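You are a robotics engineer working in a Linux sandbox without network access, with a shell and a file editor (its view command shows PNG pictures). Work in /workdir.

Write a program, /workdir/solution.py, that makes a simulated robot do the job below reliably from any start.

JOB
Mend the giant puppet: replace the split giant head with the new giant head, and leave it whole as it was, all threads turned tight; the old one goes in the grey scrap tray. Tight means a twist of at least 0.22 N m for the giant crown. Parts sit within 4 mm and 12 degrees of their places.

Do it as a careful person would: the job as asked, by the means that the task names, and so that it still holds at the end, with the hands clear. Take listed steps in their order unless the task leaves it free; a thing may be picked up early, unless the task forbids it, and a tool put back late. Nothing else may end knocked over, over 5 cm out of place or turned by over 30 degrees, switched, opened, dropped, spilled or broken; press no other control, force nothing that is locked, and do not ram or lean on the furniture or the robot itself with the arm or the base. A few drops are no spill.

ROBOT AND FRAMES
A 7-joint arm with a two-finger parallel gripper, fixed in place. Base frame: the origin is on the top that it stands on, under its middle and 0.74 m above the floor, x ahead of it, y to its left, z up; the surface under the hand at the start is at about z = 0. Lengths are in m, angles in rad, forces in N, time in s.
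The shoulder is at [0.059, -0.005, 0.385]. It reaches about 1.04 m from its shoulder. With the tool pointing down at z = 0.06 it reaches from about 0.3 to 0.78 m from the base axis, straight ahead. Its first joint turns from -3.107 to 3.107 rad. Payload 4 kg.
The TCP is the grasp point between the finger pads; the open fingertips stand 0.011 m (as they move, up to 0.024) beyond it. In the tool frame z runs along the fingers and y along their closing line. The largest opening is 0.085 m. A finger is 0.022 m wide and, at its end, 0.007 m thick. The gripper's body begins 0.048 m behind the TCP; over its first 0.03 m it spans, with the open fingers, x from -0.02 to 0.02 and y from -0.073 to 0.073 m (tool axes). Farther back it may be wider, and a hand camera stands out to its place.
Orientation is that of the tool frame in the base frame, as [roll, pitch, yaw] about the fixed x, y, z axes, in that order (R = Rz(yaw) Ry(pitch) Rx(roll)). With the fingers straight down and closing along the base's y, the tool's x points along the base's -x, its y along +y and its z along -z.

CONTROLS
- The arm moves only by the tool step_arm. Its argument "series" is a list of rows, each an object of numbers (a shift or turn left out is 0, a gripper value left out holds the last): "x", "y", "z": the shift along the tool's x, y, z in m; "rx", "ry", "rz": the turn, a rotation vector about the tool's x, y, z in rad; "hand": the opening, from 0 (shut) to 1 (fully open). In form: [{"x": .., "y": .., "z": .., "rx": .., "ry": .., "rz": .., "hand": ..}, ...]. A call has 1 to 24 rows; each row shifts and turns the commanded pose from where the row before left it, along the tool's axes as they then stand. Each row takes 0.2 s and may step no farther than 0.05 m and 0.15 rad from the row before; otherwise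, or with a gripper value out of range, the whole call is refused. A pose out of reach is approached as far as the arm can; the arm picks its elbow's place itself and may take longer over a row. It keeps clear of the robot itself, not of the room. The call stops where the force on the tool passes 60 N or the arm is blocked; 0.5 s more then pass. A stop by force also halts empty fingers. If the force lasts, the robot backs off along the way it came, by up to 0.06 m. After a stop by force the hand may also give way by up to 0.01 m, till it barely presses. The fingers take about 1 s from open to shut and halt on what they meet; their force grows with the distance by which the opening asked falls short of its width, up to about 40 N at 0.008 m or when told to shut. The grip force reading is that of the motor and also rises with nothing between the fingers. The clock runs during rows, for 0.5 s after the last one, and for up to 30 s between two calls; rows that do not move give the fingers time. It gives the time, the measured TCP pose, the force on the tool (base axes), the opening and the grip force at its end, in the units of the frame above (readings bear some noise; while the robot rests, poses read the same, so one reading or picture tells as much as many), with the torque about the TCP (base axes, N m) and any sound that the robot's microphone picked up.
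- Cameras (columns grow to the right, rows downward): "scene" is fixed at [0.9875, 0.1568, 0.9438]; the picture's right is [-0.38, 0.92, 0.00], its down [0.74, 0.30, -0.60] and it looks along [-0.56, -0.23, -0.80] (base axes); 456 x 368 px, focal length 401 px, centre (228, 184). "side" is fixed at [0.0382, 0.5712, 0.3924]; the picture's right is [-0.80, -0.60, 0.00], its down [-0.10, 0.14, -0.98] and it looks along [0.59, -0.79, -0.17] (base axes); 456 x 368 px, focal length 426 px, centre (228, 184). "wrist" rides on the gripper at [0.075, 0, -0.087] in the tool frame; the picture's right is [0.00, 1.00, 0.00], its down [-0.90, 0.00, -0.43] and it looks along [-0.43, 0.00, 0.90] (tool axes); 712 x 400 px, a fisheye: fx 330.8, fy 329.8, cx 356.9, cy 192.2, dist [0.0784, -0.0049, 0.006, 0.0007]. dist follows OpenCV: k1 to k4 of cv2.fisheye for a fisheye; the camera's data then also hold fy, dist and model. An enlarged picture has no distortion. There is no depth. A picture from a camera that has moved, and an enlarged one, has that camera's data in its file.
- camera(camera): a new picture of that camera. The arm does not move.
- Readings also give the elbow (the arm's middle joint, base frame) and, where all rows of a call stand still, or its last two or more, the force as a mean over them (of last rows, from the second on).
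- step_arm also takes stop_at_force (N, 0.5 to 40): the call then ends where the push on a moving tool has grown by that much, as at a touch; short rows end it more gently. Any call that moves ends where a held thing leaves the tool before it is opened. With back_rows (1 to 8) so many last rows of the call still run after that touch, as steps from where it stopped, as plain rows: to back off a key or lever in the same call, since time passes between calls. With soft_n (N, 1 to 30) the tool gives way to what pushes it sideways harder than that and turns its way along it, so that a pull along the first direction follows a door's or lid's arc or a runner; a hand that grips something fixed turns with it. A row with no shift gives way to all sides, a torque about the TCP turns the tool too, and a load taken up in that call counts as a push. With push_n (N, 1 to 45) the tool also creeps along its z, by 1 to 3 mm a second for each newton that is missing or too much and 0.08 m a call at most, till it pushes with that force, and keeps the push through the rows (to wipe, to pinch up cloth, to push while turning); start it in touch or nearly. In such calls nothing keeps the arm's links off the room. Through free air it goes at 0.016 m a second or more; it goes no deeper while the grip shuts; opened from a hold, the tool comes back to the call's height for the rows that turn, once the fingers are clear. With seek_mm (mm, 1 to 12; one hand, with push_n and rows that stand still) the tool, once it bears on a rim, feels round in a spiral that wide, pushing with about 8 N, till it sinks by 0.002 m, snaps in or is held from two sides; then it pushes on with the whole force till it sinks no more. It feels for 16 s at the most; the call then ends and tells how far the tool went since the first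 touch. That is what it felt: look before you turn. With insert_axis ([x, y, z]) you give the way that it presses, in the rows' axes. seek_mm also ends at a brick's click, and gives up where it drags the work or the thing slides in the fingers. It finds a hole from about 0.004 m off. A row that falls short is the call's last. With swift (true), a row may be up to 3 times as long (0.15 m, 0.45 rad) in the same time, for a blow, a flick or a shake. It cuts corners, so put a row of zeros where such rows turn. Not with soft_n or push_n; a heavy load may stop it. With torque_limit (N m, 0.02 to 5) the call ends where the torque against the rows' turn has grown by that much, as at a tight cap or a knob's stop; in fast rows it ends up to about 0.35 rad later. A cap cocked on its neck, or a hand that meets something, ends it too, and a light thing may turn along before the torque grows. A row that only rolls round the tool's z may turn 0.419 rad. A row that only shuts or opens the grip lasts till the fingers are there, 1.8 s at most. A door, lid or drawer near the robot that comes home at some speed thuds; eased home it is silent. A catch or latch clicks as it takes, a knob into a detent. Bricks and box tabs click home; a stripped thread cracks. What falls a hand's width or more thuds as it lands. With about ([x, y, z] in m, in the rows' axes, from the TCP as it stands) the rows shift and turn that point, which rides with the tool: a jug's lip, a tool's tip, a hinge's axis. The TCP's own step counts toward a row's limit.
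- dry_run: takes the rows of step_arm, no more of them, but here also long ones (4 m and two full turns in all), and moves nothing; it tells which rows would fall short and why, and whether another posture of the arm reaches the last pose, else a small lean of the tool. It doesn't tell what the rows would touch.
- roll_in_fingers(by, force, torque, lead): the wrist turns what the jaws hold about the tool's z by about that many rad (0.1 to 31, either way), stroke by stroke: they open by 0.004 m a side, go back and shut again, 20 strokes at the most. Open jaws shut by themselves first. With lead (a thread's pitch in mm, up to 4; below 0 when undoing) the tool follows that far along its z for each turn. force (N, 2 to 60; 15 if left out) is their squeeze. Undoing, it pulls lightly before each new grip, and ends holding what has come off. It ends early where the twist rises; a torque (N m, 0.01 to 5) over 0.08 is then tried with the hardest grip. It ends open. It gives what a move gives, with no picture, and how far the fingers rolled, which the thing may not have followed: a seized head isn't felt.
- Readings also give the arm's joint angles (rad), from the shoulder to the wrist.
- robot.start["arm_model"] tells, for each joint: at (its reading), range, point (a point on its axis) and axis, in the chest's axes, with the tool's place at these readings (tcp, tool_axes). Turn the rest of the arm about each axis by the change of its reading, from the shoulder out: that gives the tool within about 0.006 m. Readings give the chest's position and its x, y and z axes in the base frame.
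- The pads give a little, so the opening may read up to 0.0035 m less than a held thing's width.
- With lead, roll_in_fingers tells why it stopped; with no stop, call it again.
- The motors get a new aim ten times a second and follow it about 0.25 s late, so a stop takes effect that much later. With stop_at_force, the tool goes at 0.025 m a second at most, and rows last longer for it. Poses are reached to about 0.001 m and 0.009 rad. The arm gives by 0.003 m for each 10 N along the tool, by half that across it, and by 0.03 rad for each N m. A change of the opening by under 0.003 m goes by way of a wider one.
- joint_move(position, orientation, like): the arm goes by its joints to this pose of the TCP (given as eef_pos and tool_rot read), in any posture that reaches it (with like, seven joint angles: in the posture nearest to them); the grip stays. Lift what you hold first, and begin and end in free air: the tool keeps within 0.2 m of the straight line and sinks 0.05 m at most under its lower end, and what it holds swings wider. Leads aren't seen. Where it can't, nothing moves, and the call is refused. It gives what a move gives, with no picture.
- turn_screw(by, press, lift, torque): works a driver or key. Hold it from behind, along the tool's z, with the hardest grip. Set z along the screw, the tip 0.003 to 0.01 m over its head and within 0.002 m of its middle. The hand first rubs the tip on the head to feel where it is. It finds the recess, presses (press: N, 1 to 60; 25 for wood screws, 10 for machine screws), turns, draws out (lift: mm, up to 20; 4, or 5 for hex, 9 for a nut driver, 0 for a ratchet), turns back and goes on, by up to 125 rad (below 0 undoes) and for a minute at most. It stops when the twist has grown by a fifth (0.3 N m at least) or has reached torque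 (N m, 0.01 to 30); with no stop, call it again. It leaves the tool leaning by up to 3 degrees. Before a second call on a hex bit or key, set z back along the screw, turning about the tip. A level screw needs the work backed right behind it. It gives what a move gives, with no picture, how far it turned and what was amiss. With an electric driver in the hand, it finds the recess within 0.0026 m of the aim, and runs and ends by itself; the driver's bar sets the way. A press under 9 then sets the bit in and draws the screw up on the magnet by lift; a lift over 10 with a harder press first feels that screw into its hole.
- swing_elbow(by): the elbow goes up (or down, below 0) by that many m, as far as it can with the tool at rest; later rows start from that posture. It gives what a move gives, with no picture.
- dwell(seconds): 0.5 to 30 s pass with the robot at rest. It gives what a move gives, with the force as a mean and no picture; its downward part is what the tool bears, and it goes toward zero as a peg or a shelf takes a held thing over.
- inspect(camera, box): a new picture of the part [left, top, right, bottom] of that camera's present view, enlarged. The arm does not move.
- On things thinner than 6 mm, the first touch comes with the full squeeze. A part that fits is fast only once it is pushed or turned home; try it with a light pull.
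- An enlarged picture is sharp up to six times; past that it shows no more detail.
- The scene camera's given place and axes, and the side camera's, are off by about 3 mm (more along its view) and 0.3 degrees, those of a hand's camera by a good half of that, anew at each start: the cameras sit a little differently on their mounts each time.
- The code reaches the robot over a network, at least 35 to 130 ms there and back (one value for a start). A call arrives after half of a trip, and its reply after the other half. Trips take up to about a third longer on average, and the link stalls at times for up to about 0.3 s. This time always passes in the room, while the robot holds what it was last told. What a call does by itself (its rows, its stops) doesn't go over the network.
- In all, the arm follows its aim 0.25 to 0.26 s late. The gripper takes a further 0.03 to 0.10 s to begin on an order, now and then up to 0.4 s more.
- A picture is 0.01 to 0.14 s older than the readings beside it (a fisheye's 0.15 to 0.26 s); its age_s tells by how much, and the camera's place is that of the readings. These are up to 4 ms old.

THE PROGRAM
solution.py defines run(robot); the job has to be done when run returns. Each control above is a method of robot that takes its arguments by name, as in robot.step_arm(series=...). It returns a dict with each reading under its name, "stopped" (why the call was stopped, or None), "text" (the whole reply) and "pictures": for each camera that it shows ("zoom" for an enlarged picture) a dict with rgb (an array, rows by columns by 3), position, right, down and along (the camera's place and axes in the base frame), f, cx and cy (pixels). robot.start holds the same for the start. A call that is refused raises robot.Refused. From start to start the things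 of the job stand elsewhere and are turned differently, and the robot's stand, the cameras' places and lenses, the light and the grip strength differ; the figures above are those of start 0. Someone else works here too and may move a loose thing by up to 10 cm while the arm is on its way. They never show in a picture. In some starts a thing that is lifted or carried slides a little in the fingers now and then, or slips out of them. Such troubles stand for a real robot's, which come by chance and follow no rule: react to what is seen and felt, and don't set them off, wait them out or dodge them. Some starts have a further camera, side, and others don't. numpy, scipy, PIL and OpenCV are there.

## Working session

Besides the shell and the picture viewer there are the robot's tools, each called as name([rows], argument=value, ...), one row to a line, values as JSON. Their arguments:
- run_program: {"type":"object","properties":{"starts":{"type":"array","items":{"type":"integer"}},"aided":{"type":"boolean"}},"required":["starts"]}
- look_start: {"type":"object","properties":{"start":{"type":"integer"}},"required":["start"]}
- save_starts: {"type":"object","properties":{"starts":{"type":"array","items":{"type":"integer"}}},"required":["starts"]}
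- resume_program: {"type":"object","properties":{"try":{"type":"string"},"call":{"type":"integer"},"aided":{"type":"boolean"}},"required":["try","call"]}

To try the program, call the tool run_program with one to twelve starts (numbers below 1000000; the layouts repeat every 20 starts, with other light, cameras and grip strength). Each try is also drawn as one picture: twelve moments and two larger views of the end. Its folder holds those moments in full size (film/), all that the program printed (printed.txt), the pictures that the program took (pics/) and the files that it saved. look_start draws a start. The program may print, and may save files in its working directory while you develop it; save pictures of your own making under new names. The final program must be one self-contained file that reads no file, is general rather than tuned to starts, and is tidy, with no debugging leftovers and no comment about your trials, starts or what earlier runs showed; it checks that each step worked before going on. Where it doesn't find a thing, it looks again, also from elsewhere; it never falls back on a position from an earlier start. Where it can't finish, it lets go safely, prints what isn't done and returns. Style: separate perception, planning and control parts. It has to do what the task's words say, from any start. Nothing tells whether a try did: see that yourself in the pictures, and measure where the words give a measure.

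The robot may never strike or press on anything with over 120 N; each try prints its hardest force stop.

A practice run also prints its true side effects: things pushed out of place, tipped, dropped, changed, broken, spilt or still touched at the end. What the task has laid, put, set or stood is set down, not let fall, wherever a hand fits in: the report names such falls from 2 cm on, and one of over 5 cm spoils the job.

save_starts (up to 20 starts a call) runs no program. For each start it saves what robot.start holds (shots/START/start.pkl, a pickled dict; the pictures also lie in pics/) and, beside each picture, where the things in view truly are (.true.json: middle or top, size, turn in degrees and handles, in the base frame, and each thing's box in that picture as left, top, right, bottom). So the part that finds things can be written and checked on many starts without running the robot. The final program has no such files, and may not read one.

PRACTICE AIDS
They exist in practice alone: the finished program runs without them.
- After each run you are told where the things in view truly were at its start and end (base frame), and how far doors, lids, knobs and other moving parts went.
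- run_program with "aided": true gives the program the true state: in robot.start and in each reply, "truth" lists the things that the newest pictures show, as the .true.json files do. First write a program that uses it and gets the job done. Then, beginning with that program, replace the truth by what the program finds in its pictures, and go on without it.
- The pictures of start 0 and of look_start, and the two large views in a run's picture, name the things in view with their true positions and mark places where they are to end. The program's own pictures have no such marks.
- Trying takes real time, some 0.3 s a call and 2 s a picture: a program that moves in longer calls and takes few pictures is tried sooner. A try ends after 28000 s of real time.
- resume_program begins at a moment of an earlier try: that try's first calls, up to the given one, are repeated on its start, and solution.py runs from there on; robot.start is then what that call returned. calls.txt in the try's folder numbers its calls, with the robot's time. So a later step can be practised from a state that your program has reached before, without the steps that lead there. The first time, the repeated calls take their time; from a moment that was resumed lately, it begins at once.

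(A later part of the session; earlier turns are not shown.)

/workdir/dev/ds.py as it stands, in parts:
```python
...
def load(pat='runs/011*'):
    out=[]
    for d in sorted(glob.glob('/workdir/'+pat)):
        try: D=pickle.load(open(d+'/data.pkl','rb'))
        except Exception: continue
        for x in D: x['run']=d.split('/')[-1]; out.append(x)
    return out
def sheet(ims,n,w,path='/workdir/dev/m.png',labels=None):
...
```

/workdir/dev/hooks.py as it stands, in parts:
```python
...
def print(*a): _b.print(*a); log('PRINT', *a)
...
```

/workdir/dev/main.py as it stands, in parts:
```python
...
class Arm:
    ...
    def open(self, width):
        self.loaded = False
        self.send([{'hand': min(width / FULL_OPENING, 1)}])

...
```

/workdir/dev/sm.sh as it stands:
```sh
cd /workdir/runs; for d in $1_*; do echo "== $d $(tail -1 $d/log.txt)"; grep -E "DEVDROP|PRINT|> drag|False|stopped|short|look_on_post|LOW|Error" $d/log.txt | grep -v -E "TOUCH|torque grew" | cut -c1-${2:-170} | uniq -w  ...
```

```bash
cd /workdir; sh dev/sm.sh 028; echo; cut -c1-190 runs/028_start118/log.txt | grep -v "^ *#" | sed -n 14,90p
```

```text
== 028_start1002 END clock 616.5 calls 437 cpu 85.790019134 min elbow 0.4978 j3 1.749 offset [-0.1  0.3 -2.2]
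   - look_on_post(split head) True [ 421.7 -217.5  110.9] tilt 1 err [-0.5  1.  -1.2] truetilt 0 dyaw 0 q 0.47 0.87 cpu 4.1
PRINT The crown is tight at 0.37 N m.
PRINT The puppet is mended.
== 028_start1006 END clock 628.0 calls 431 cpu 88.632882247 min elbow 0.5331 j3 1.501 offset [ 1.   1.3 -3.7]
   - look_on_post(split head) True [ 423.4 -358.1  110.5] tilt 1 err [ 0.6  0.9 -1.5] truetilt 0 dyaw 0 q 0.53 0.93 cpu 5.3
PRINT The crown is tight at 0.49 N m.
PRINT The puppet is mended.
== 028_start110 END clock 643.0 calls 438 cpu 90.521321075 min elbow 0.5161 j3 1.604 offset [-0.7  0.4 -1.9]
   - look_on_post(split head) True [ 492.3 -218.5  110.9] tilt 1 err [-0.9  0.  -1.2] truetilt 0 dyaw 0 q 0.53 0.91 cpu 5.3
PRINT The crown is tight at 0.40 N m.
PRINT The puppet is mended.
== 028_start111 END clock 630.4 calls 445 cpu 93.143119991 min elbow 0.4707 j3 1.812 offset [-0.1 -0.5 -3.2]
   - look_on_post(split head) True [ 386.3 -253.   110.4] tilt 0 err [-1.   0.4 -1.6] truetilt 0 dyaw -0 q 0.53 0.92 cpu 4.6
PRINT The crown is tight at 0.37 N m.
PRINT The puppet is mended.
== 028_start112 END clock 654.5 calls 469 cpu 110.529897194 min elbow 0.4812 j3 1.798 offset [0.  1.8 0.9]
   - look_on_post(split head) True [ 421.4 -217.6  111.2] tilt 1 err [-0.7  0.8 -0.8] truetilt 0 dyaw 0 q 0.52 0.92 cpu 3.7
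      #299 [0.457, -0.0894, 0.1112] F [-0.3, 1.3, 0.1] T -0.01 w 0.0 stopped in row 8: the held thing left the tool
PRINT Trying again: it slipped out of the fingers.
   - look_on_post(crown) False pose None q 0.77 0.77 cpu 0.9
PRINT The crown is tight at 0.42 N m.
PRINT The puppet is mended.
== 028_start113 END clock 600.8 calls 424 cpu 85.55216829 min elbow 0.5025 j3 1.726 offset [ 0.6  0.6 -3.2]
   - look_on_post(split head) True [ 421.9 -217.8  110.6] tilt 1 err [-0.3  0.7 -1.5] truetilt 0 dyaw -0 q 0.53 0.91 cpu 4.1
PRINT The crown is tight at 0.45 N m.
PRINT The puppet is mended.
== 028_start114 END clock 635.8 calls 423 cpu 84.823365179 min elbow 0.4978 j3 1.698 offset [ 2.3  0.4 -2.2]
   - look_on_post(split head) True [ 387.4 -323.7  110.4] tilt 0 err [-0.2  0.5 -1.6] truetilt 0 dyaw 0 q 0.53 0.93 cpu 4.1
PRINT The crown is tight at 0.36 N m.
PRINT The puppet is mended.
== 028_start115 END clock 607.5 calls 423 cpu 87.035094165 min elbow 0.5072 j3 1.705 offset [ 0.7  0.7 -2. ]
   - look_on_post(split head) True [ 194.  -402.9  111.1] tilt 1 err [-0.2 -0.2 -0.9] truetilt 0 dyaw -0 q 0.51 0.92 cpu 5.0
PRINT The crown is tight at 0.36 N m.
PRINT The puppet is mended.
== 028_start116 END clock 631.1 calls 424 cpu 95.981795488 min elbow 0.4693 j3 1.878 offset [ 0.2 -1.1 -2.5]
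   - look_on_post(split head) True [ 387.3 -183.   111.1] tilt 1 err [-0.1 -0.5 -1. ] truetilt 0 dyaw -0 q 0.62 0.83 cpu 4.3
PRINT The crown is tight at 0.39 N m.
PRINT The puppet is mended.
== 028_start117 END clock 623.9 calls 432 cpu 101.627399919 min elbow 0.4835 j3 1.785 offset [ 0.7  1.7 -3.3]
   - look_on_post(split head) True [ 457.6 -112.   111. ] tilt 1 err [ 0.3 -0.5 -1.1] truetilt 0 dyaw -0 q 0.43 0.75 cpu 4.0
PRINT The crown is tight at 0.36 N m.
PRINT The puppet is mended.
== 028_start118 END clock 724.6 calls 508 cpu 129.661683131 min elbow 0.5053 j3 1.717 offset [ 1.9  0.6 -6.2]
   - look_on_post(split head) True [ 422.6 -218.   110.3] tilt 0 err [ 0.2  0.4 -1.7] truetilt 0 dyaw 0 q 0.52 0.93 cpu 4.6
PRINT The crown is tight at 0.36 N m.
PRINT The puppet is mended.
== 028_start119 END clock 631.1 calls 426 cpu 87.462135191 min elbow 0.4902 j3 1.785 offset [-0.1 -1.6 -2.1]
   - look_on_post(split head) True [ 387.  -253.8  110.7] tilt 1 err [-0.5 -0.3 -1.4] truetilt 0 dyaw 0 q 0.55 0.81 cpu 4.8
PRINT The crown is tight at 0.40 N m.
PRINT The puppet is mended.

     > lower(crown) #153 t=215
       - check_hold(crown)  [421.  -58.8  20.6] tilt 1 err [-1.   0.4 -0.4] truetilt 1 q 0.93 0.98 cpu 1.0
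       - check_hold(crown)  [419.6 -60.   -0.2] tilt 0 err [-0.6  0.  -0.2] truetilt 0 q 0.94 0.97 cpu 1.2
     < lower(crown)  [419.6 -60.   -0.2] tilt 0 err [-0.6  0.  -0.2] truetilt 0  cpu 2.3
   < set_aside(crown)  [419.6 -60.   -0.2] tilt 0 err [-0.6  0.  -0.2] truetilt 0  cpu 2.5
   - look_on_post(split head) True [ 422.6 -218.   110.3] tilt 0 err [ 0.2  0.4 -1.7] truetilt 0 dyaw 0 q 0.52 0.93 cpu 4.6
 > scrap_old_head() #167 t=230
   > overview(tray) #167 t=230
     - observe(tray) True [ 647.4 -265.8    0. ] tilt 0 err [1.4 0.2] q 0.94 0.98 cpu 1.2
   < overview(tray)  [ 647.4 -265.8    0. ] tilt 0 err [1.4 0.2]  cpu 4.8
   > grasp(split head) #173 t=243
     - choose(split head) twist -1.19 lean 0.00 open 0.078 -> [ 649.2 -266.6    4. ] tilt 0.00 [ 422.6 -218.   110.3] tilt 0 err [ 0.2  0.4 -1.7] truetilt 0 dyaw 0  cpu 2.7
     - observe(split head) True [ 422.3 -218.1  111.7] tilt 1 err [-0.2  0.4 -0.3] truetilt 0 dyaw -0 q 0.81 0.78 cpu 0.6
     - choose(split head) twist -1.20 lean 0.00 open 0.078 -> [ 649.2 -266.6    4. ] tilt 0.00 [ 422.3 -218.1  111.7] tilt 1 err [-0.2  0.4 -0.3] truetilt 0 dyaw -0  cpu 2.8
   < grasp(split head)  [ 422.3 -218.1  111.7] tilt 1 err [-0.2  0.4 -0.3] truetilt 0 dyaw -0  cpu 7.1
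   > lift(split head) #187 t=265
     - check_hold(split head)  [ 422.5 -217.8  204.9] tilt 0 err [-0.   0.5 -0.1] truetilt 0 dyaw -1 q 0.77 0.98 cpu 1.4
   < lift(split head)  [ 422.5 -217.8  204.9] tilt 0 err [-0.   0.5 -0.1] truetilt 0 dyaw -1  cpu 1.4
   - observe(tray) True [ 646.5 -266.3    0. ] tilt 0 err [ 0.5 -0.3] q 0.92 0.98 cpu 1.3
   > lower(split head) #196 t=280
     - check_hold(split head)  [ 648.  -268.3   53.3] tilt 1 err [-0.5 -0.4  0.3] truetilt 1 dyaw 0 q 0.65 0.92 cpu 1.6
     - check_hold(split head)  [ 647.  -266.5    4.4] tilt 1 err [-0.3  0.1  0.4] truetilt 0 dyaw -0 q 0.66 0.99 cpu 1.4
   < lower(split head)  [ 647.  -266.5    4.4] tilt 1 err [-0.3  0.1  0.4] truetilt 0 dyaw -0  cpu 3.0
   - observe(split head) True [ 647.8 -266.8    3.9] tilt 0 err [-0.  -0.1 -0.1] truetilt 0 dyaw -0 q 0.75 1.00 cpu 3.5
 > mount_new_head() #209 t=295
   > overview(new head) #209 t=295
     - observe(new head) True [ 238.1 -173.8    0. ] tilt 0 err [ 0.9 -1.6  0. ] truetilt 0 dyaw -0 q 0.97 0.98 cpu 3.4
   < overview(new head)  [ 238.1 -173.8    0. ] tilt 0 err [ 0.9 -1.6  0. ] truetilt 0 dyaw -0  cpu 9.5
   > grasp(new head) #215 t=310
     - choose(new head) twist 0.04 lean 0.15 open 0.078 -> [ 422.1 -217.2  112. ] tilt 0.00 [ 238.1 -173.8    0. ] tilt 0 err [ 0.9 -1.6  0. ] truetilt 0 dyaw -0  cpu 0.2
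     - observe(new head) True [ 238.2 -171.7    0. ] tilt 0 err [0.9 0.4 0. ] truetilt 0 dyaw 0 q 0.97 0.98 cpu 3.1
     - choose(new head) twist 0.04 lean 0.15 open 0.078 -> [ 422.1 -217.2  112. ] tilt 0.00 [ 238.2 -171.7    0. ] tilt 0 err [0.9 0.4 0. ] truetilt 0 dyaw 0  cpu 0.2
     - observe(new head) True [271.  -31.9  25.4] tilt 89 err [-0.2  1.1  0.2] truetilt 91 q 0.93 0.97 cpu 4.8
     - choose(new head) None [271.  -31.9  25.4] tilt 89 err [-0.2  1.1  0.2] truetilt 91  cpu 0.2
     - choose(new head) twist -1.31 lean 0.75 open 0.078 -> [541.1 -58.4   0. ] tilt 0.00 [271.  -31.9  25.4] tilt 89 err [-0.2  1.1  0.2] truetilt 91  cpu 1.7
     - observe(new head) True [270.3 -33.9  26. ] tilt 90 err [-0.9 -0.9  0.4] truetilt 91 q 0.90 0.95 cpu 3.2
     - choose(new head) None [270.3 -33.9  26. ] tilt 90 err [-0.9 -0.9  0.4] truetilt 91  cpu 0.2
     - choose(new head) twist -1.30 lean 0.75 open 0.078 -> [541.1 -58.4   0. ] tilt 0.00 [270.3 -33.9  26. ] tilt 90 err [-0.9 -0.9  0.4] truetilt 91  cpu 1.8
   < grasp(new head)  [270.3 -33.9  26. ] tilt 90 err [-1.9  1.1  0.4] truetilt 91  cpu 17.8
   > lift(new head) #256 t=367
     - check_hold(new head)  [274.5 -33.1  37.6] tilt 90 err [-0.5  1.3 -0.6] truetilt 91 q 0.80 0.97 cpu 1.2
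   < lift(new head)  [274.5 -33.1  37.6] tilt 90 err [-0.5  1.3 -0.6] truetilt 91  cpu 1.2
   > lower(new head) #271 t=391
     - check_hold(new head)  [540.2 -59.3  20.4] tilt 1 err [ 0.1 -0.5 -1.5] truetilt 1 dyaw 1 q 0.98 0.98 cpu 1.5
     - check_hold(new head)  [539.7 -56.1  -1.5] tilt 0 err [ 0.5 -0.5 -1.5] truetilt 1 dyaw 0 q 0.95 0.97 cpu 1.6
   < lower(new head)  [539.7 -56.1  -1.5] tilt 0 err [ 0.5 -0.5 -1.5] truetilt 0 dyaw 0  cpu 3.1
   - observe(new head) True [539.6 -57.2   0. ] tilt 0 err [ 0.2 -1.6  0. ] truetilt 0 dyaw 0 q 0.99 0.97 cpu 4.1
   > grasp(new head) #284 t=404
     - choose(new head) twist 1.08 lean 0.00 open 0.078 -> [ 422.1 -217.2  112. ] tilt 0.00 [539.6 -57.2   0. ] tilt 0 err [ 0.2 -1.6  0. ] truetilt 0 dyaw 0  cpu 0.4
     - observe(new head) True [539.3 -56.2   0. ] tilt 0 err [-0.1 -0.6  0. ] truetilt 0 dyaw -0 q 0.98 0.97 cpu 4.2
     - choose(new head) twist 1.07 lean 0.00 open 0.078 -> [ 422.1 -217.2  112. ] tilt 0.00 [539.3 -56.2   0. ] tilt 0 err [-0.1 -0.6  0. ] truetilt 0 dyaw -0  cpu 0.4
   < grasp(new head)  [539.3 -56.2   0. ] tilt 0 err [-0.1  0.4  0. ] truetilt 0 dyaw -0  cpu 5.8
   > lift(new head) #306 t=433
     - check_hold(new head)  [539.7 -56.5  12.8] tilt 0 err [-0.6 -0.8 -0.2] truetilt 0 dyaw 0 q 0.95 0.93 cpu 1.7
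   < lift(new head)  [539.7 -56.5  12.8] tilt 0 err [-0.6 -0.8 -0.2] truetilt 0 dyaw 0  cpu 1.7
   > slide_down_post(new head) #310 t=435
     - check_hold(new head)  [ 423.1 -218.9  210. ] tilt 0 err [-0.3  0.4 -0. ] truetilt 0 dyaw -0 q 0.88 0.98 cpu 1.8
     - check_hold(new head)  [ 422.5 -217.7  202.2] tilt 0 err [0.2 0.4 0.2] truetilt 0 dyaw 0 q 0.90 0.98 cpu 1.7
     - check_hold(new head)  [ 422.3 -216.5  202.1] tilt 0 err [-0.1  0.6  0.1] truetilt 0 dyaw 0 q 0.90 0.98 cpu 1.7
     - check_hold(new head)  [ 422.1 -216.9  181.7] tilt 0 err [-0.1  0.2 -0.3] truetilt 0 dyaw 0 q 0.91 0.93 cpu 1.6
     - check_hold(new head)  [ 421.8 -216.7  183.3] tilt 0 err [-0.5  0.3  0.3] truetilt 0 dyaw 0 q 0.91 0.93 cpu 1.7
     - check_hold(new head)  [ 421.7 -217.5  112.3] tilt 0 err [-0.7 -0.1  0.3] truetilt 0 dyaw 1 q 0.91 0.75 cpu 1.8
   < slide_down_post(new head)  [ 421.7 -217.5  112.3] tilt 0 err [-0.7 -0.1  0.3] truetilt 0 dyaw 1  cpu 10.5
   - observe(new head) True [ 421.8 -217.4  112.2] tilt 0 err [-0.5 -0.1  0.2] truetilt 0 dyaw 1 q 0.91 0.78 cpu 0.7
 > screw_on_crown() #350 t=483
   > overview(crown) #350 t=483
     - observe(crown) True [419.9 -61.5   0. ] tilt 0 err [-0.1 -1.5  0. ] truetilt 0 q 0.97 0.98 cpu 1.7
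   < overview(crown)  [419.9 -61.5   0. ] tilt 0 err [-0.1 -1.5  0. ] truetilt 0  cpu 6.1
   > grasp(crown) #357 t=498
     - choose(crown) twist 0.00 lean 0.00 open 0.068 -> [ 422.1 -217.2  188. ] tilt 0.00 [419.9 -61.5   0. ] tilt 0 err [-0.1 -1.5  0. ] truetilt 0  cpu 0.4
     - observe(crown) True [420.1 -60.1   0. ] tilt 0 err [ 0.1 -0.1  0. ] truetilt 0 q 0.95 0.98 cpu 1.6
     - choose(crown) twist -0.00 lean 0.00 open 0.068 -> [ 422.1 -217.2  188. ] tilt 0.00 [420.1 -60.1   0. ] tilt 0 err [ 0.1 -0.1  0. ] truetilt 0  cpu 0.5
   < grasp(crown)  [420.1 -60.1   0. ] tilt 0 err [1.1 0.9 0. ] truetilt 0  cpu 3.3
   > lift(crown) #373 t=519
     - check_hold(crown)  [418.5 -60.6  10.2] tilt 1 err [-1.   0.4 -1.8] truetilt 0 q 0.95 0.97 cpu 1.5
   < lift(crown)  [418.5 -60.6  10.2] tilt 1 err [-1.   0.4 -1.8] truetilt 0  cpu 1.5
   > set_on_stud(crown) #377 t=520
```

View /workdir/runs/028_start112/film.png

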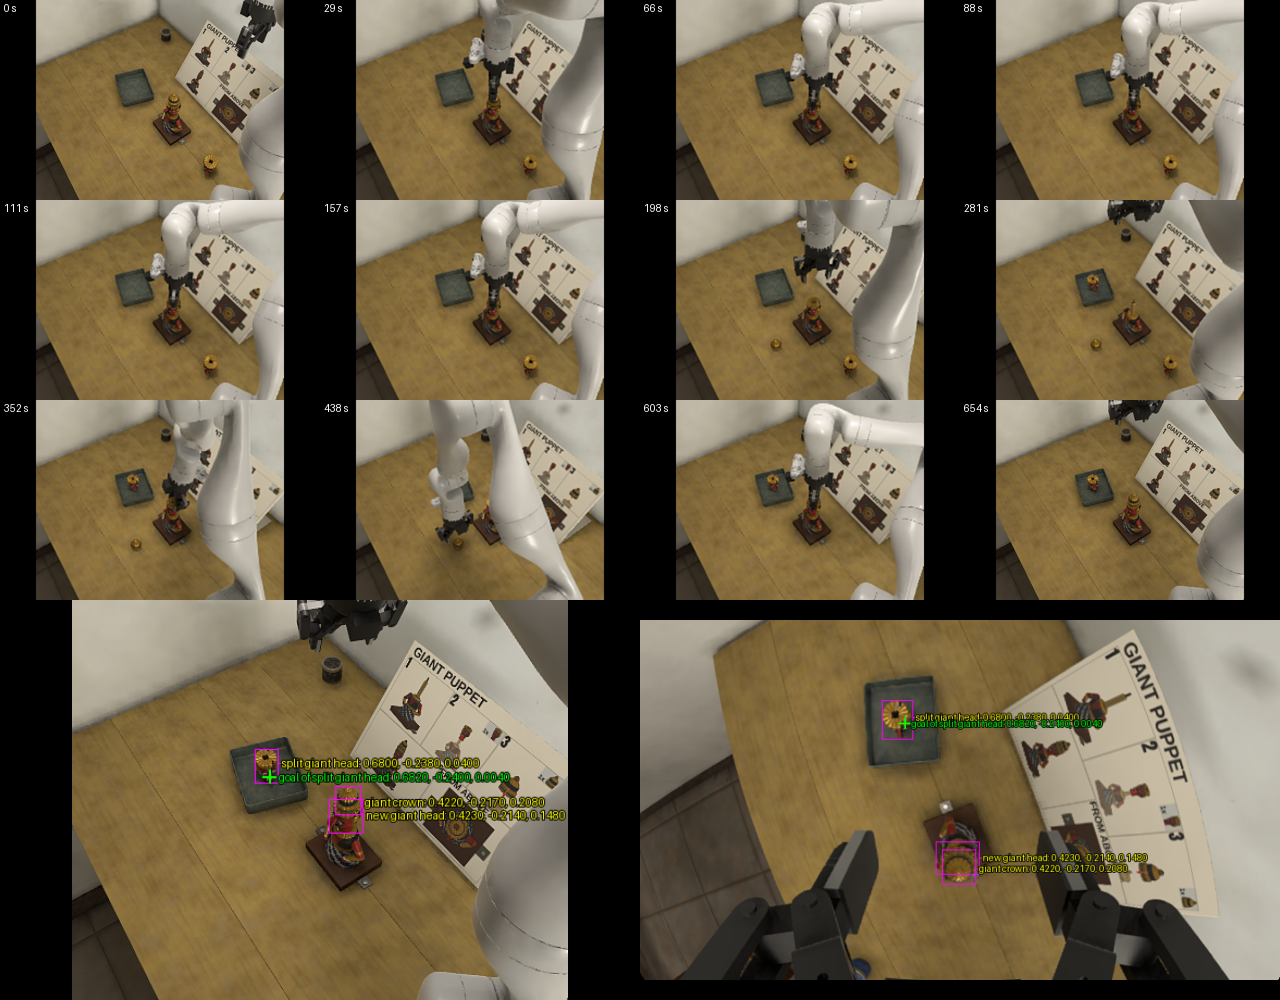

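```bash
cd /workdir; awk '/> grasp\(new head\)/{f=1} f{print; n++} n>8{exit}' runs/028_start118/log.txt | cut -c1-220; sed -n 214,240p runs/028_start118/calls.txt; cd dev; python - <<'E'
import pickle,ds,numpy as np
D=pickle.load(open('../runs/028_start118/data.pkl','rb'))
S=[d for d in D if 214<d['n']<245]
for d in S: print(d['n'],d['tag'],d['p'].round(3),d['width'],d['truth']['new giant head'])
ds.sheet([d['pic']['rgb'] for d in S],2,712)
E
```

```text
   > grasp(new head) #215 t=310
     - choose(new head) twist 0.04 lean 0.15 open 0.078 -> [ 422.1 -217.2  112. ] tilt 0.00 [ 238.1 -173.8    0. ] tilt 0 err [ 0.9 -1.6  0. ] truetilt 0 dyaw -0  cpu 0.2
     - observe(new head) True [ 238.2 -171.7    0. ] tilt 0 err [0.9 0.4 0. ] truetilt 0 dyaw 0 q 0.97 0.98 cpu 3.1
     - choose(new head) twist 0.04 lean 0.15 open 0.078 -> [ 422.1 -217.2  112. ] tilt 0.00 [ 238.2 -171.7    0. ] tilt 0 err [0.9 0.4 0. ] truetilt 0 dyaw 0  cpu 0.2
     - observe(new head) True [271.  -31.9  25.4] tilt 89 err [-0.2  1.1  0.2] truetilt 91 q 0.93 0.97 cpu 4.8
     - choose(new head) None [271.  -31.9  25.4] tilt 89 err [-0.2  1.1  0.2] truetilt 91  cpu 0.2
     - choose(new head) twist -1.31 lean 0.75 open 0.078 -> [541.1 -58.4   0. ] tilt 0.00 [271.  -31.9  25.4] tilt 89 err [-0.2  1.1  0.2] truetilt 91  cpu 1.7
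     - observe(new head) True [270.3 -33.9  26. ] tilt 90 err [-0.9 -0.9  0.4] truetilt 91 q 0.90 0.95 cpu 3.2
     - choose(new head) None [270.3 -33.9  26. ] tilt 90 err [-0.9 -0.9  0.4] truetilt 91  cpu 0.2
214 310.2 s camera
215 310.3 s inspect
216 314.7 s step_arm
217 315.0 s dry_run
218 319.6 s step_arm
219 320.3 s step_arm
220 320.4 s camera
221 320.5 s inspect
222 323.7 s dry_run
223 324.5 s step_arm
224 325.6 s step_arm
225 328.0 s step_arm
226 328.8 s step_arm
227 329.5 s step_arm
228 330.3 s step_arm
229 331.1 s step_arm
230 331.8 s step_arm
231 331.9 s camera
232 331.9 s inspect
233 334.6 s step_arm
234 335.4 s step_arm
235 335.5 s camera
236 335.5 s inspect
237 342.9 s dry_run
238 344.5 s step_arm
239 346.2 s step_arm
240 347.7 s step_arm
220 observe(new head) [ 0.247 -0.177  0.146] 0.0781 {'name': 'new giant head', 'centre': [0.24, -0.169, 0.036], 'size': [0.052, 0.068, 0.072], 'yaw': 139.0, 'tilt': 0, 'foot_top_z': [0.0, 0.072]}
231  [ 0.239 -0.171  0.075] 0.0781 {'name': 'new giant head', 'centre': [0.268, -0.069, 0.028], 'size': [0.052, 0.068, 0.072], 'yaw': 170.0, 'tilt': 91, 'foot_top_z': [-0.013, 0.069]}
235 observe(new head) [ 0.246 -0.18   0.146] 0.0781 {'name': 'new giant head', 'centre': [0.268, -0.069, 0.028], 'size': [0.052, 0.068, 0.072], 'yaw': 170.0, 'tilt': 91, 'foot_top_z': [-0.013, 0.069]}
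243 observe(new head) [ 0.249 -0.147  0.08 ] 0.0781 {'name': 'new giant head', 'centre': [0.268, -0.069, 0.028], 'size': [0.052, 0.068, 0.072], 'yaw': 170.0, 'tilt': 91, 'foot_top_z': [-0.013, 0.069]}
```

View /workdir/dev/m.png

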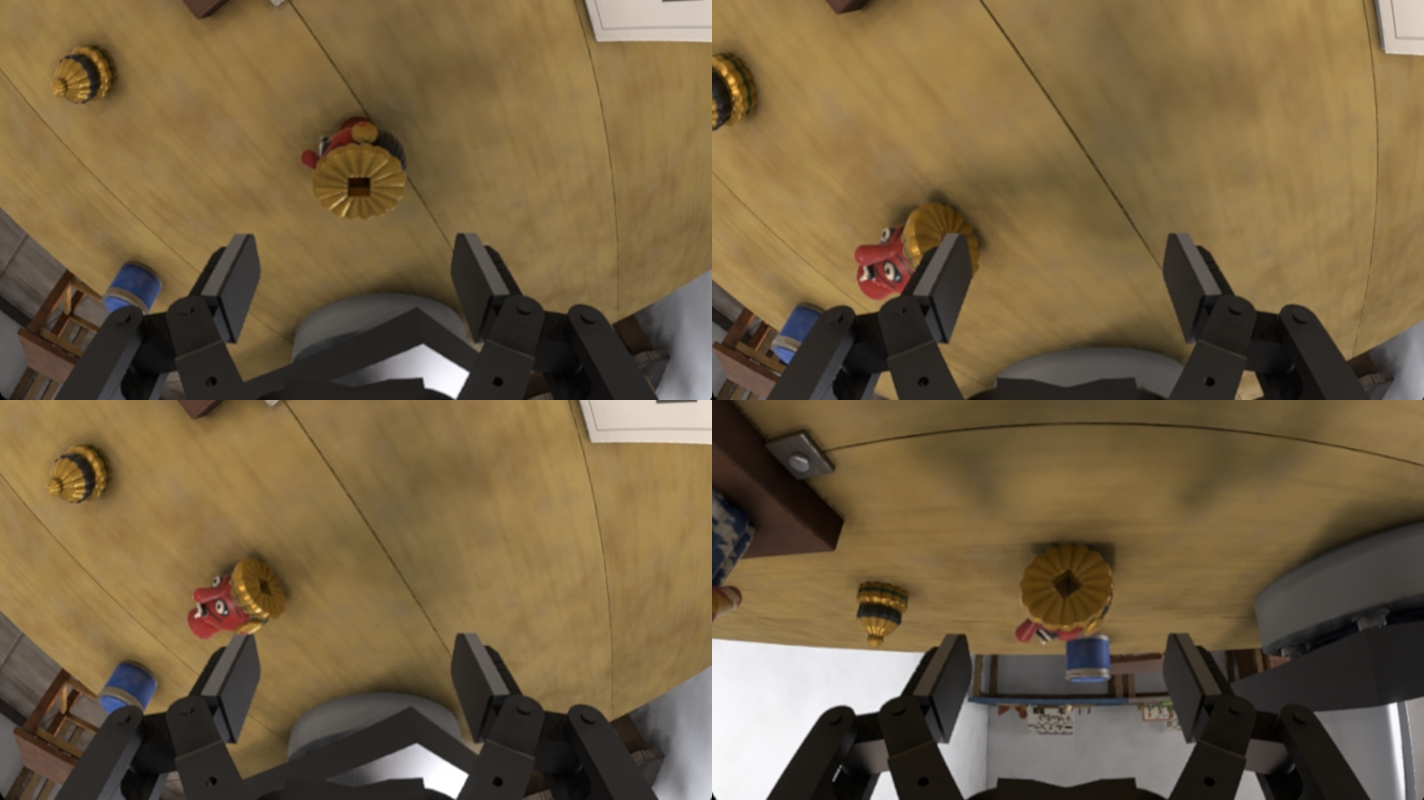

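run_program(starts=[200,201,202,203,204,205,206,207,208,209,210,211], aided=true)

```text
start 200: the program ran to its end; ended at 612 s after 439 calls; force stops 0; side effects: none; picture: runs/029_start200/film.png
truly, at the start (base frame, m): new giant head middle [0.43, 0.019, 0.036], turned -143.0 degrees; giant crown middle [0.493, -0.147, 0.208], turned 171.0 degrees; split giant head middle [0.494, -0.143, 0.148], turned 171.0 degrees; grey scrap tray top [0.744, -0.198, 0.004], turned 171.0 degrees; giant leaflet middle [0.45, -0.412, 0.133], turned 171.0 degrees
truly, at the end (base frame, m): new giant head middle [0.493, -0.143, 0.148], turned 170.0 degrees; giant crown middle [0.493, -0.147, 0.208], turned -140.0 degrees; split giant head middle [0.742, -0.198, 0.04], turned -99.0 degrees; grey scrap tray top [0.744, -0.198, 0.004], turned 171.0 degrees
The crown is tight at 0.40 N m.
The puppet is mended.

start 201: the program ran to its end; ended at 665 s after 449 calls; force stops 0; side effects: none; picture: runs/029_start201/film.png
truly, at the start (base frame, m): new giant head middle [0.279, -0.204, 0.036], turned 142.0 degrees; giant crown middle [0.493, -0.217, 0.208], turned 171.0 degrees; split giant head middle [0.494, -0.214, 0.148], turned 171.0 degrees; grey scrap tray top [0.737, -0.223, 0.004], turned 148.0 degrees; giant leaflet middle [0.45, -0.482, 0.133], turned 171.0 degrees
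truly, at the end (base frame, m): new giant head middle [0.493, -0.213, 0.148], turned 171.0 degrees; giant crown middle [0.493, -0.217, 0.208], turned -142.0 degrees; split giant head middle [0.735, -0.22, 0.04], turned -114.0 degrees; grey scrap tray top [0.737, -0.223, 0.004], turned 148.0 degrees
The crown is tight at 0.36 N m.
The puppet is mended.

start 202: the program ran to its end; ended at 650 s after 432 calls; force stops 0; side effects: none; picture: runs/029_start202/film.png
truly, at the start (base frame, m): new giant head middle [0.268, -0.159, 0.036], turned -30.0 degrees; giant crown middle [0.422, -0.217, 0.208], turned 171.0 degrees; split giant head middle [0.423, -0.214, 0.148], turned 171.0 degrees; grey scrap tray top [0.684, -0.196, 0.004], turned 166.0 degrees
truly, at the end (base frame, m): new giant head middle [0.423, -0.214, 0.148], turned 170.0 degrees; giant crown middle [0.422, -0.217, 0.208], turned -133.0 degrees; split giant head middle [0.681, -0.193, 0.04], turned -113.0 degrees; grey scrap tray top [0.684, -0.196, 0.004], turned 166.0 degrees
The crown is tight at 0.37 N m.
The puppet is mended.

start 203: the program ran to its end; ended at 625 s after 414 calls; force stops 0; side effects: none; picture: runs/029_start203/film.png
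truly, at the start (base frame, m): new giant head middle [0.136, -0.23, 0.036], turned -153.0 degrees; giant crown middle [0.145, -0.452, 0.208], turned 126.0 degrees; split giant head middle [0.148, -0.45, 0.148], turned 126.0 degrees; grey scrap tray top [0.259, -0.682, 0.004], turned 131.0 degrees
truly, at the end (base frame, m): new giant head middle [0.148, -0.45, 0.148], turned 126.0 degrees; giant crown middle [0.145, -0.452, 0.208], turned 169.0 degrees; split giant head middle [0.26, -0.678, 0.04], turned -159.0 degrees; grey scrap tray top [0.259, -0.682, 0.004], turned 131.0 degrees
The crown is tight at 0.36 N m.
The puppet is mended.

start 204: the program ran to its end; ended at 639 s after 442 calls; force stops 0; side effects: none; picture: runs/029_start204/film.png
truly, at the start (base frame, m): new giant head middle [0.528, -0.082, 0.036], turned 121.0 degrees; giant crown middle [0.493, -0.217, 0.208], turned 171.0 degrees; split giant head middle [0.494, -0.214, 0.148], turned 171.0 degrees; grey scrap tray top [0.71, -0.19, 0.004], turned -150.0 degrees; giant leaflet middle [0.442, -0.475, 0.133], turned 169.0 degrees
truly, at the end (base frame, m): new giant head middle [0.494, -0.213, 0.148], turned 171.0 degrees; giant crown middle [0.493, -0.217, 0.208], turned -120.0 degrees; split giant head middle [0.707, -0.192, 0.04], turned -99.0 degrees; grey scrap tray top [0.71, -0.19, 0.004], turned -150.0 degrees
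The crown is tight at 0.38 N m.
The puppet is mended.

start 205: the program ran to its end; ended at 616 s after 417 calls; force stops 0; side effects: none; picture: runs/029_start205/film.png
truly, at the start (base frame, m): new giant head middle [0.564, -0.124, 0.036], turned 160.0 degrees; giant crown middle [0.493, -0.288, 0.208], turned 171.0 degrees; split giant head middle [0.494, -0.284, 0.148], turned 171.0 degrees; grey scrap tray top [0.745, -0.338, 0.004], turned -176.0 degrees
truly, at the end (base frame, m): new giant head middle [0.493, -0.284, 0.148], turned 171.0 degrees; giant crown middle [0.493, -0.288, 0.208], turned -139.0 degrees; split giant head middle [0.743, -0.337, 0.04], turned -114.0 degrees; grey scrap tray top [0.745, -0.338, 0.004], turned -176.0 degrees
The crown is tight at 0.38 N m.
The puppet is mended.

start 206: the program ran to its end; ended at 641 s after 462 calls; force stops 0; side effects: none; picture: runs/029_start206/film.png
truly, at the start (base frame, m): new giant head middle [0.252, -0.141, 0.036], turned 122.0 degrees; giant crown middle [0.422, -0.359, 0.208], turned 171.0 degrees; split giant head middle [0.423, -0.355, 0.148], turned 171.0 degrees; grey scrap tray top [0.696, -0.3, 0.004], turned 138.0 degrees
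truly, at the end (base frame, m): new giant head middle [0.423, -0.355, 0.148], turned 171.0 degrees; giant crown middle [0.422, -0.359, 0.208], turned -143.0 degrees; split giant head middle [0.697, -0.3, 0.04], turned -114.0 degrees; grey scrap tray top [0.696, -0.3, 0.004], turned 138.0 degrees
The crown is tight at 0.38 N m.
The puppet is mended.

start 207: the program ran to its end; ended at 596 s after 415 calls; force stops 0; side effects: none; picture: runs/029_start207/film.png
truly, at the start (base frame, m): new giant head middle [0.549, -0.232, 0.036], turned -10.0 degrees; giant crown middle [0.493, -0.359, 0.208], turned 171.0 degrees; split giant head middle [0.494, -0.355, 0.148], turned 171.0 degrees; grey scrap tray top [0.746, -0.416, 0.004], turned -167.0 degrees
truly, at the end (base frame, m): new giant head middle [0.493, -0.355, 0.148], turned 171.0 degrees; giant crown middle [0.493, -0.359, 0.208], turned -135.0 degrees; split giant head middle [0.747, -0.416, 0.04], turned -114.0 degrees; grey scrap tray top [0.746, -0.416, 0.004], turned -167.0 degrees
The crown is tight at 0.37 N m.
The puppet is mended.

start 208: the program ran to its end; ended at 645 s after 437 calls; force stops 0; side effects: none; picture: runs/029_start208/film.png
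truly, at the start (base frame, m): new giant head middle [0.082, -0.245, 0.036], turned 66.0 degrees; giant crown middle [0.145, -0.452, 0.208], turned 126.0 degrees; split giant head middle [0.148, -0.45, 0.148], turned 126.0 degrees; grey scrap tray top [0.374, -0.607, 0.004], turned 95.0 degrees
truly, at the end (base frame, m): new giant head middle [0.148, -0.45, 0.148], turned 125.0 degrees; giant crown middle [0.145, -0.452, 0.208], turned 171.0 degrees; split giant head middle [0.373, -0.606, 0.04], turned -159.0 degrees; grey scrap tray top [0.374, -0.607, 0.004], turned 95.0 degrees
The crown is tight at 0.36 N m.
The puppet is mended.

start 209: the program ran to its end; ended at 599 s after 406 calls; force stops 0; side effects: none; picture: runs/029_start209/film.png
truly, at the start (base frame, m): new giant head middle [0.323, -0.123, 0.036], turned 100.0 degrees; giant crown middle [0.422, -0.217, 0.208], turned 171.0 degrees; split giant head middle [0.423, -0.214, 0.148], turned 171.0 degrees; grey scrap tray top [0.648, -0.131, 0.004], turned -173.0 degrees; giant leaflet middle [0.379, -0.482, 0.133], turned 171.0 degrees
truly, at the end (base frame, m): new giant head middle [0.423, -0.213, 0.148], turned 171.0 degrees; giant crown middle [0.422, -0.217, 0.208], turned -122.0 degrees; split giant head middle [0.645, -0.131, 0.04], turned -99.0 degrees
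The crown is tight at 0.39 N m.
The puppet is mended.

start 210: the program ran to its end; ended at 796 s after 547 calls; force stops 0; side effects: none; picture: runs/029_start210/film.png
truly, at the start (base frame, m): new giant head middle [0.368, -0.113, 0.036], turned 35.0 degrees; giant crown middle [0.493, -0.217, 0.208], turned 171.0 degrees; split giant head middle [0.494, -0.214, 0.148], turned 171.0 degrees; grey scrap tray top [0.773, -0.183, 0.004], turned -169.0 degrees
truly, at the end (base frame, m): new giant head middle [0.494, -0.213, 0.148], turned 171.0 degrees; giant crown middle [0.493, -0.217, 0.208], turned -172.0 degrees; split giant head middle [0.773, -0.179, 0.04], turned -100.0 degrees; grey scrap tray top [0.773, -0.183, 0.004], turned -169.0 degrees
Trying again: it slipped out of the fingers.
Trying again: the arm did not get there.
The crown is tight at 0.36 N m.
The puppet is mended.

start 211: the program ran to its end; ended at 644 s after 434 calls; force stops 0; side effects: none; picture: runs/029_start211/film.png
truly, at the start (base frame, m): new giant head middle [0.205, -0.205, 0.036], turned 32.0 degrees; giant crown middle [0.387, -0.253, 0.208], turned 171.0 degrees; split giant head middle [0.387, -0.249, 0.148], turned 171.0 degrees; grey scrap tray top [0.677, -0.226, 0.004], turned -160.0 degrees; giant leaflet middle [0.343, -0.518, 0.133], turned 171.0 degrees
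truly, at the end (base frame, m): new giant head middle [0.388, -0.249, 0.148], turned 170.0 degrees; giant crown middle [0.387, -0.253, 0.208], turned -138.0 degrees; split giant head middle [0.673, -0.224, 0.04], turned -113.0 degrees; grey scrap tray top [0.677, -0.226, 0.004], turned -160.0 degrees
The crown is tight at 0.38 N m.
The puppet is mended.
```

run_program(starts=[212,213,214,215,216,217,218,219,220,221,222,223], aided=true)

```text
start 212: the program ran to its end; ended at 638 s after 447 calls; force stops 0; side effects: none; picture: runs/030_start212/film.png
truly, at the start (base frame, m): new giant head middle [0.206, -0.187, 0.036], turned -159.0 degrees; giant crown middle [0.422, -0.217, 0.208], turned 171.0 degrees; split giant head middle [0.423, -0.214, 0.148], turned 171.0 degrees; grey scrap tray top [0.682, -0.24, 0.004], turned 154.0 degrees
truly, at the end (base frame, m): new giant head middle [0.423, -0.213, 0.148], turned 171.0 degrees; giant crown middle [0.422, -0.217, 0.208], turned -144.0 degrees; split giant head middle [0.679, -0.239, 0.04], turned -114.0 degrees; grey scrap tray top [0.682, -0.24, 0.004], turned 154.0 degrees
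The crown is tight at 0.38 N m.
The puppet is mended.

start 213: the program ran to its end; ended at 616 s after 432 calls; force stops 0; side effects: none; picture: runs/030_start213/film.png
truly, at the start (base frame, m): new giant head middle [0.25, -0.185, 0.036], turned 71.0 degrees; giant crown middle [0.422, -0.217, 0.208], turned 171.0 degrees; split giant head middle [0.423, -0.214, 0.148], turned 171.0 degrees; grey scrap tray top [0.655, -0.126, 0.004], turned 136.0 degrees; giant leaflet middle [0.379, -0.483, 0.133], turned 171.0 degrees
truly, at the end (base frame, m): new giant head middle [0.423, -0.214, 0.148], turned 171.0 degrees; giant crown middle [0.422, -0.217, 0.208], turned -138.0 degrees; split giant head middle [0.652, -0.125, 0.04], turned -99.0 degrees; grey scrap tray top [0.655, -0.126, 0.004], turned 136.0 degrees
The crown is tight at 0.36 N m.
The puppet is mended.

start 214: the program ran to its end; ended at 625 s after 465 calls; force stops 0; side effects: none; picture: runs/030_start214/film.png
truly, at the start (base frame, m): new giant head middle [0.4, -0.161, 0.036], turned -105.0 degrees; giant crown middle [0.387, -0.323, 0.208], turned 171.0 degrees; split giant head middle [0.388, -0.32, 0.148], turned 171.0 degrees; grey scrap tray top [0.602, -0.223, 0.004], turned 149.0 degrees; giant leaflet middle [0.344, -0.589, 0.133], turned 171.0 degrees
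truly, at the end (base frame, m): new giant head middle [0.387, -0.319, 0.148], turned 172.0 degrees; giant crown middle [0.387, -0.323, 0.208], turned -133.0 degrees; split giant head middle [0.601, -0.222, 0.04], turned -113.0 degrees; grey scrap tray top [0.602, -0.223, 0.004], turned 149.0 degrees
The crown is tight at 0.37 N m.
The puppet is mended.

start 215: the program ran to its end; ended at 618 s after 441 calls; force stops 0; side effects: none; picture: runs/030_start215/film.png
truly, at the start (base frame, m): new giant head middle [0.122, -0.235, 0.036], turned -142.0 degrees; giant crown middle [0.195, -0.402, 0.208], turned 126.0 degrees; split giant head middle [0.198, -0.4, 0.148], turned 126.0 degrees; grey scrap tray top [0.386, -0.592, 0.004], turned 123.0 degrees; giant leaflet middle [-0.023, -0.559, 0.133], turned 126.0 degrees
truly, at the end (base frame, m): new giant head middle [0.198, -0.4, 0.148], turned 126.0 degrees; giant crown middle [0.195, -0.402, 0.208], turned 168.0 degrees; split giant head middle [0.386, -0.591, 0.04], turned -144.0 degrees; grey scrap tray top [0.386, -0.592, 0.004], turned 123.0 degrees
The crown is tight at 0.37 N m.
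The puppet is mended.

start 216: the program ran to its end; ended at 696 s after 476 calls; force stops 0; side effects: none; picture: runs/030_start216/film.png
truly, at the start (base frame, m): new giant head middle [0.197, -0.203, 0.036], turned -37.0 degrees; giant crown middle [0.387, -0.182, 0.208], turned 171.0 degrees; split giant head middle [0.387, -0.178, 0.148], turned 171.0 degrees; grey scrap tray top [0.607, -0.219, 0.004], turned -172.0 degrees; giant leaflet middle [0.343, -0.447, 0.133], turned 171.0 degrees
truly, at the end (base frame, m): new giant head middle [0.388, -0.178, 0.148], turned 171.0 degrees; giant crown middle [0.387, -0.182, 0.208], turned -126.0 degrees; split giant head middle [0.603, -0.217, 0.04], turned -115.0 degrees; grey scrap tray top [0.607, -0.219, 0.004], turned -172.0 degrees
The crown is tight at 0.36 N m.
The puppet is mended.

start 217: the program ran to its end; ended at 925 s after 625 calls; force stops 0; side effects: none; picture: runs/030_start217/film.png
truly, at the start (base frame, m): new giant head middle [0.303, -0.025, 0.036], turned -74.0 degrees; giant crown middle [0.458, -0.111, 0.208], turned 171.0 degrees; split giant head middle [0.458, -0.108, 0.148], turned 171.0 degrees; grey scrap tray top [0.689, -0.059, 0.004], turned 172.0 degrees
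truly, at the end (base frame, m): new giant head middle [0.458, -0.107, 0.148], turned 171.0 degrees; giant crown middle [0.458, -0.111, 0.208], turned -123.0 degrees; split giant head middle [0.688, -0.057, 0.04], turned -99.0 degrees; grey scrap tray top [0.689, -0.059, 0.004], turned 172.0 degrees
Trying again: it slipped out of the fingers.
Trying again: the new head could not be gripped.
The crown is tight at 0.36 N m.
The puppet is mended.

start 218: the program ran to its end; ended at 618 s after 429 calls; force stops 0; side effects: none; picture: runs/030_start218/film.png
truly, at the start (base frame, m): new giant head middle [0.24, -0.169, 0.036], turned 139.0 degrees; giant crown middle [0.422, -0.217, 0.208], turned 171.0 degrees; split giant head middle [0.423, -0.214, 0.148], turned 171.0 degrees; grey scrap tray top [0.646, -0.266, 0.004], turned -153.0 degrees
truly, at the end (base frame, m): new giant head middle [0.423, -0.214, 0.148], turned 170.0 degrees; giant crown middle [0.422, -0.217, 0.208], turned -141.0 degrees; split giant head middle [0.643, -0.262, 0.04], turned -115.0 degrees
Trying again: it found no way there; nothing moved.
The crown is tight at 0.36 N m.
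The puppet is mended.

start 219: the program ran to its end; ended at 604 s after 438 calls; force stops 0; side effects: none; picture: runs/030_start219/film.png
truly, at the start (base frame, m): new giant head middle [0.265, -0.175, 0.036], turned -180.0 degrees; giant crown middle [0.387, -0.253, 0.208], turned 171.0 degrees; split giant head middle [0.388, -0.249, 0.148], turned 171.0 degrees; grey scrap tray top [0.639, -0.35, 0.004], turned 162.0 degrees
truly, at the end (base frame, m): new giant head middle [0.388, -0.249, 0.148], turned 171.0 degrees; giant crown middle [0.387, -0.253, 0.208], turned -148.0 degrees; split giant head middle [0.635, -0.352, 0.04], turned -128.0 degrees; grey scrap tray top [0.639, -0.35, 0.004], turned 162.0 degrees
The crown is tight at 0.36 N m.
The puppet is mended.

start 220: the program ran to its end; ended at 613 s after 418 calls; force stops 0; side effects: none; picture: runs/030_start220/film.png
truly, at the start (base frame, m): new giant head middle [0.43, 0.019, 0.036], turned -143.0 degrees; giant crown middle [0.493, -0.147, 0.208], turned 171.0 degrees; split giant head middle [0.494, -0.143, 0.148], turned 171.0 degrees; grey scrap tray top [0.744, -0.198, 0.004], turned 171.0 degrees
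truly, at the end (base frame, m): new giant head middle [0.493, -0.142, 0.148], turned 170.0 degrees; giant crown middle [0.493, -0.147, 0.208], turned -141.0 degrees; split giant head middle [0.745, -0.199, 0.04], turned -99.0 degrees; grey scrap tray top [0.744, -0.198, 0.004], turned 171.0 degrees
The crown is tight at 0.44 N m.
The puppet is mended.

start 221: the program ran to its end; ended at 597 s after 414 calls; force stops 0; side effects: none; picture: runs/030_start221/film.png
truly, at the start (base frame, m): new giant head middle [0.279, -0.204, 0.036], turned 142.0 degrees; giant crown middle [0.493, -0.217, 0.208], turned 171.0 degrees; split giant head middle [0.494, -0.214, 0.148], turned 171.0 degrees; grey scrap tray top [0.737, -0.223, 0.004], turned 148.0 degrees; blue paint tin middle [0.347, 0.131, 0.025], turned 175.0 degrees
truly, at the end (base frame, m): new giant head middle [0.493, -0.214, 0.148], turned 171.0 degrees; giant crown middle [0.493, -0.217, 0.208], turned -145.0 degrees; split giant head middle [0.737, -0.223, 0.04], turned -114.0 degrees; grey scrap tray top [0.737, -0.223, 0.004], turned 148.0 degrees
The crown is tight at 0.41 N m.
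The puppet is mended.

start 222: the program ran to its end; ended at 631 s after 435 calls; force stops 0; side effects: none; picture: runs/030_start222/film.png
truly, at the start (base frame, m): new giant head middle [0.268, -0.159, 0.036], turned -30.0 degrees; giant crown middle [0.422, -0.217, 0.208], turned 171.0 degrees; split giant head middle [0.423, -0.214, 0.148], turned 171.0 degrees; grey scrap tray top [0.684, -0.196, 0.004], turned 166.0 degrees
truly, at the end (base frame, m): new giant head middle [0.423, -0.213, 0.148], turned 171.0 degrees; giant crown middle [0.422, -0.217, 0.208], turned -144.0 degrees; split giant head middle [0.682, -0.194, 0.04], turned -117.0 degrees; grey scrap tray top [0.684, -0.196, 0.004], turned 166.0 degrees
The crown is tight at 0.36 N m.
The puppet is mended.

start 223: the program ran to its end; ended at 588 s after 412 calls; force stops 0; side effects: none; picture: runs/030_start223/film.png
truly, at the start (base frame, m): new giant head middle [0.136, -0.23, 0.036], turned -153.0 degrees; giant crown middle [0.145, -0.452, 0.208], turned 126.0 degrees; split giant head middle [0.148, -0.45, 0.148], turned 126.0 degrees; grey scrap tray top [0.259, -0.682, 0.004], turned 131.0 degrees
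truly, at the end (base frame, m): new giant head middle [0.148, -0.45, 0.148], turned 125.0 degrees; giant crown middle [0.145, -0.452, 0.208], turned 170.0 degrees; split giant head middle [0.259, -0.679, 0.04], turned -159.0 degrees; grey scrap tray top [0.259, -0.682, 0.004], turned 131.0 degrees
The crown is tight at 0.40 N m.
The puppet is mended.
```

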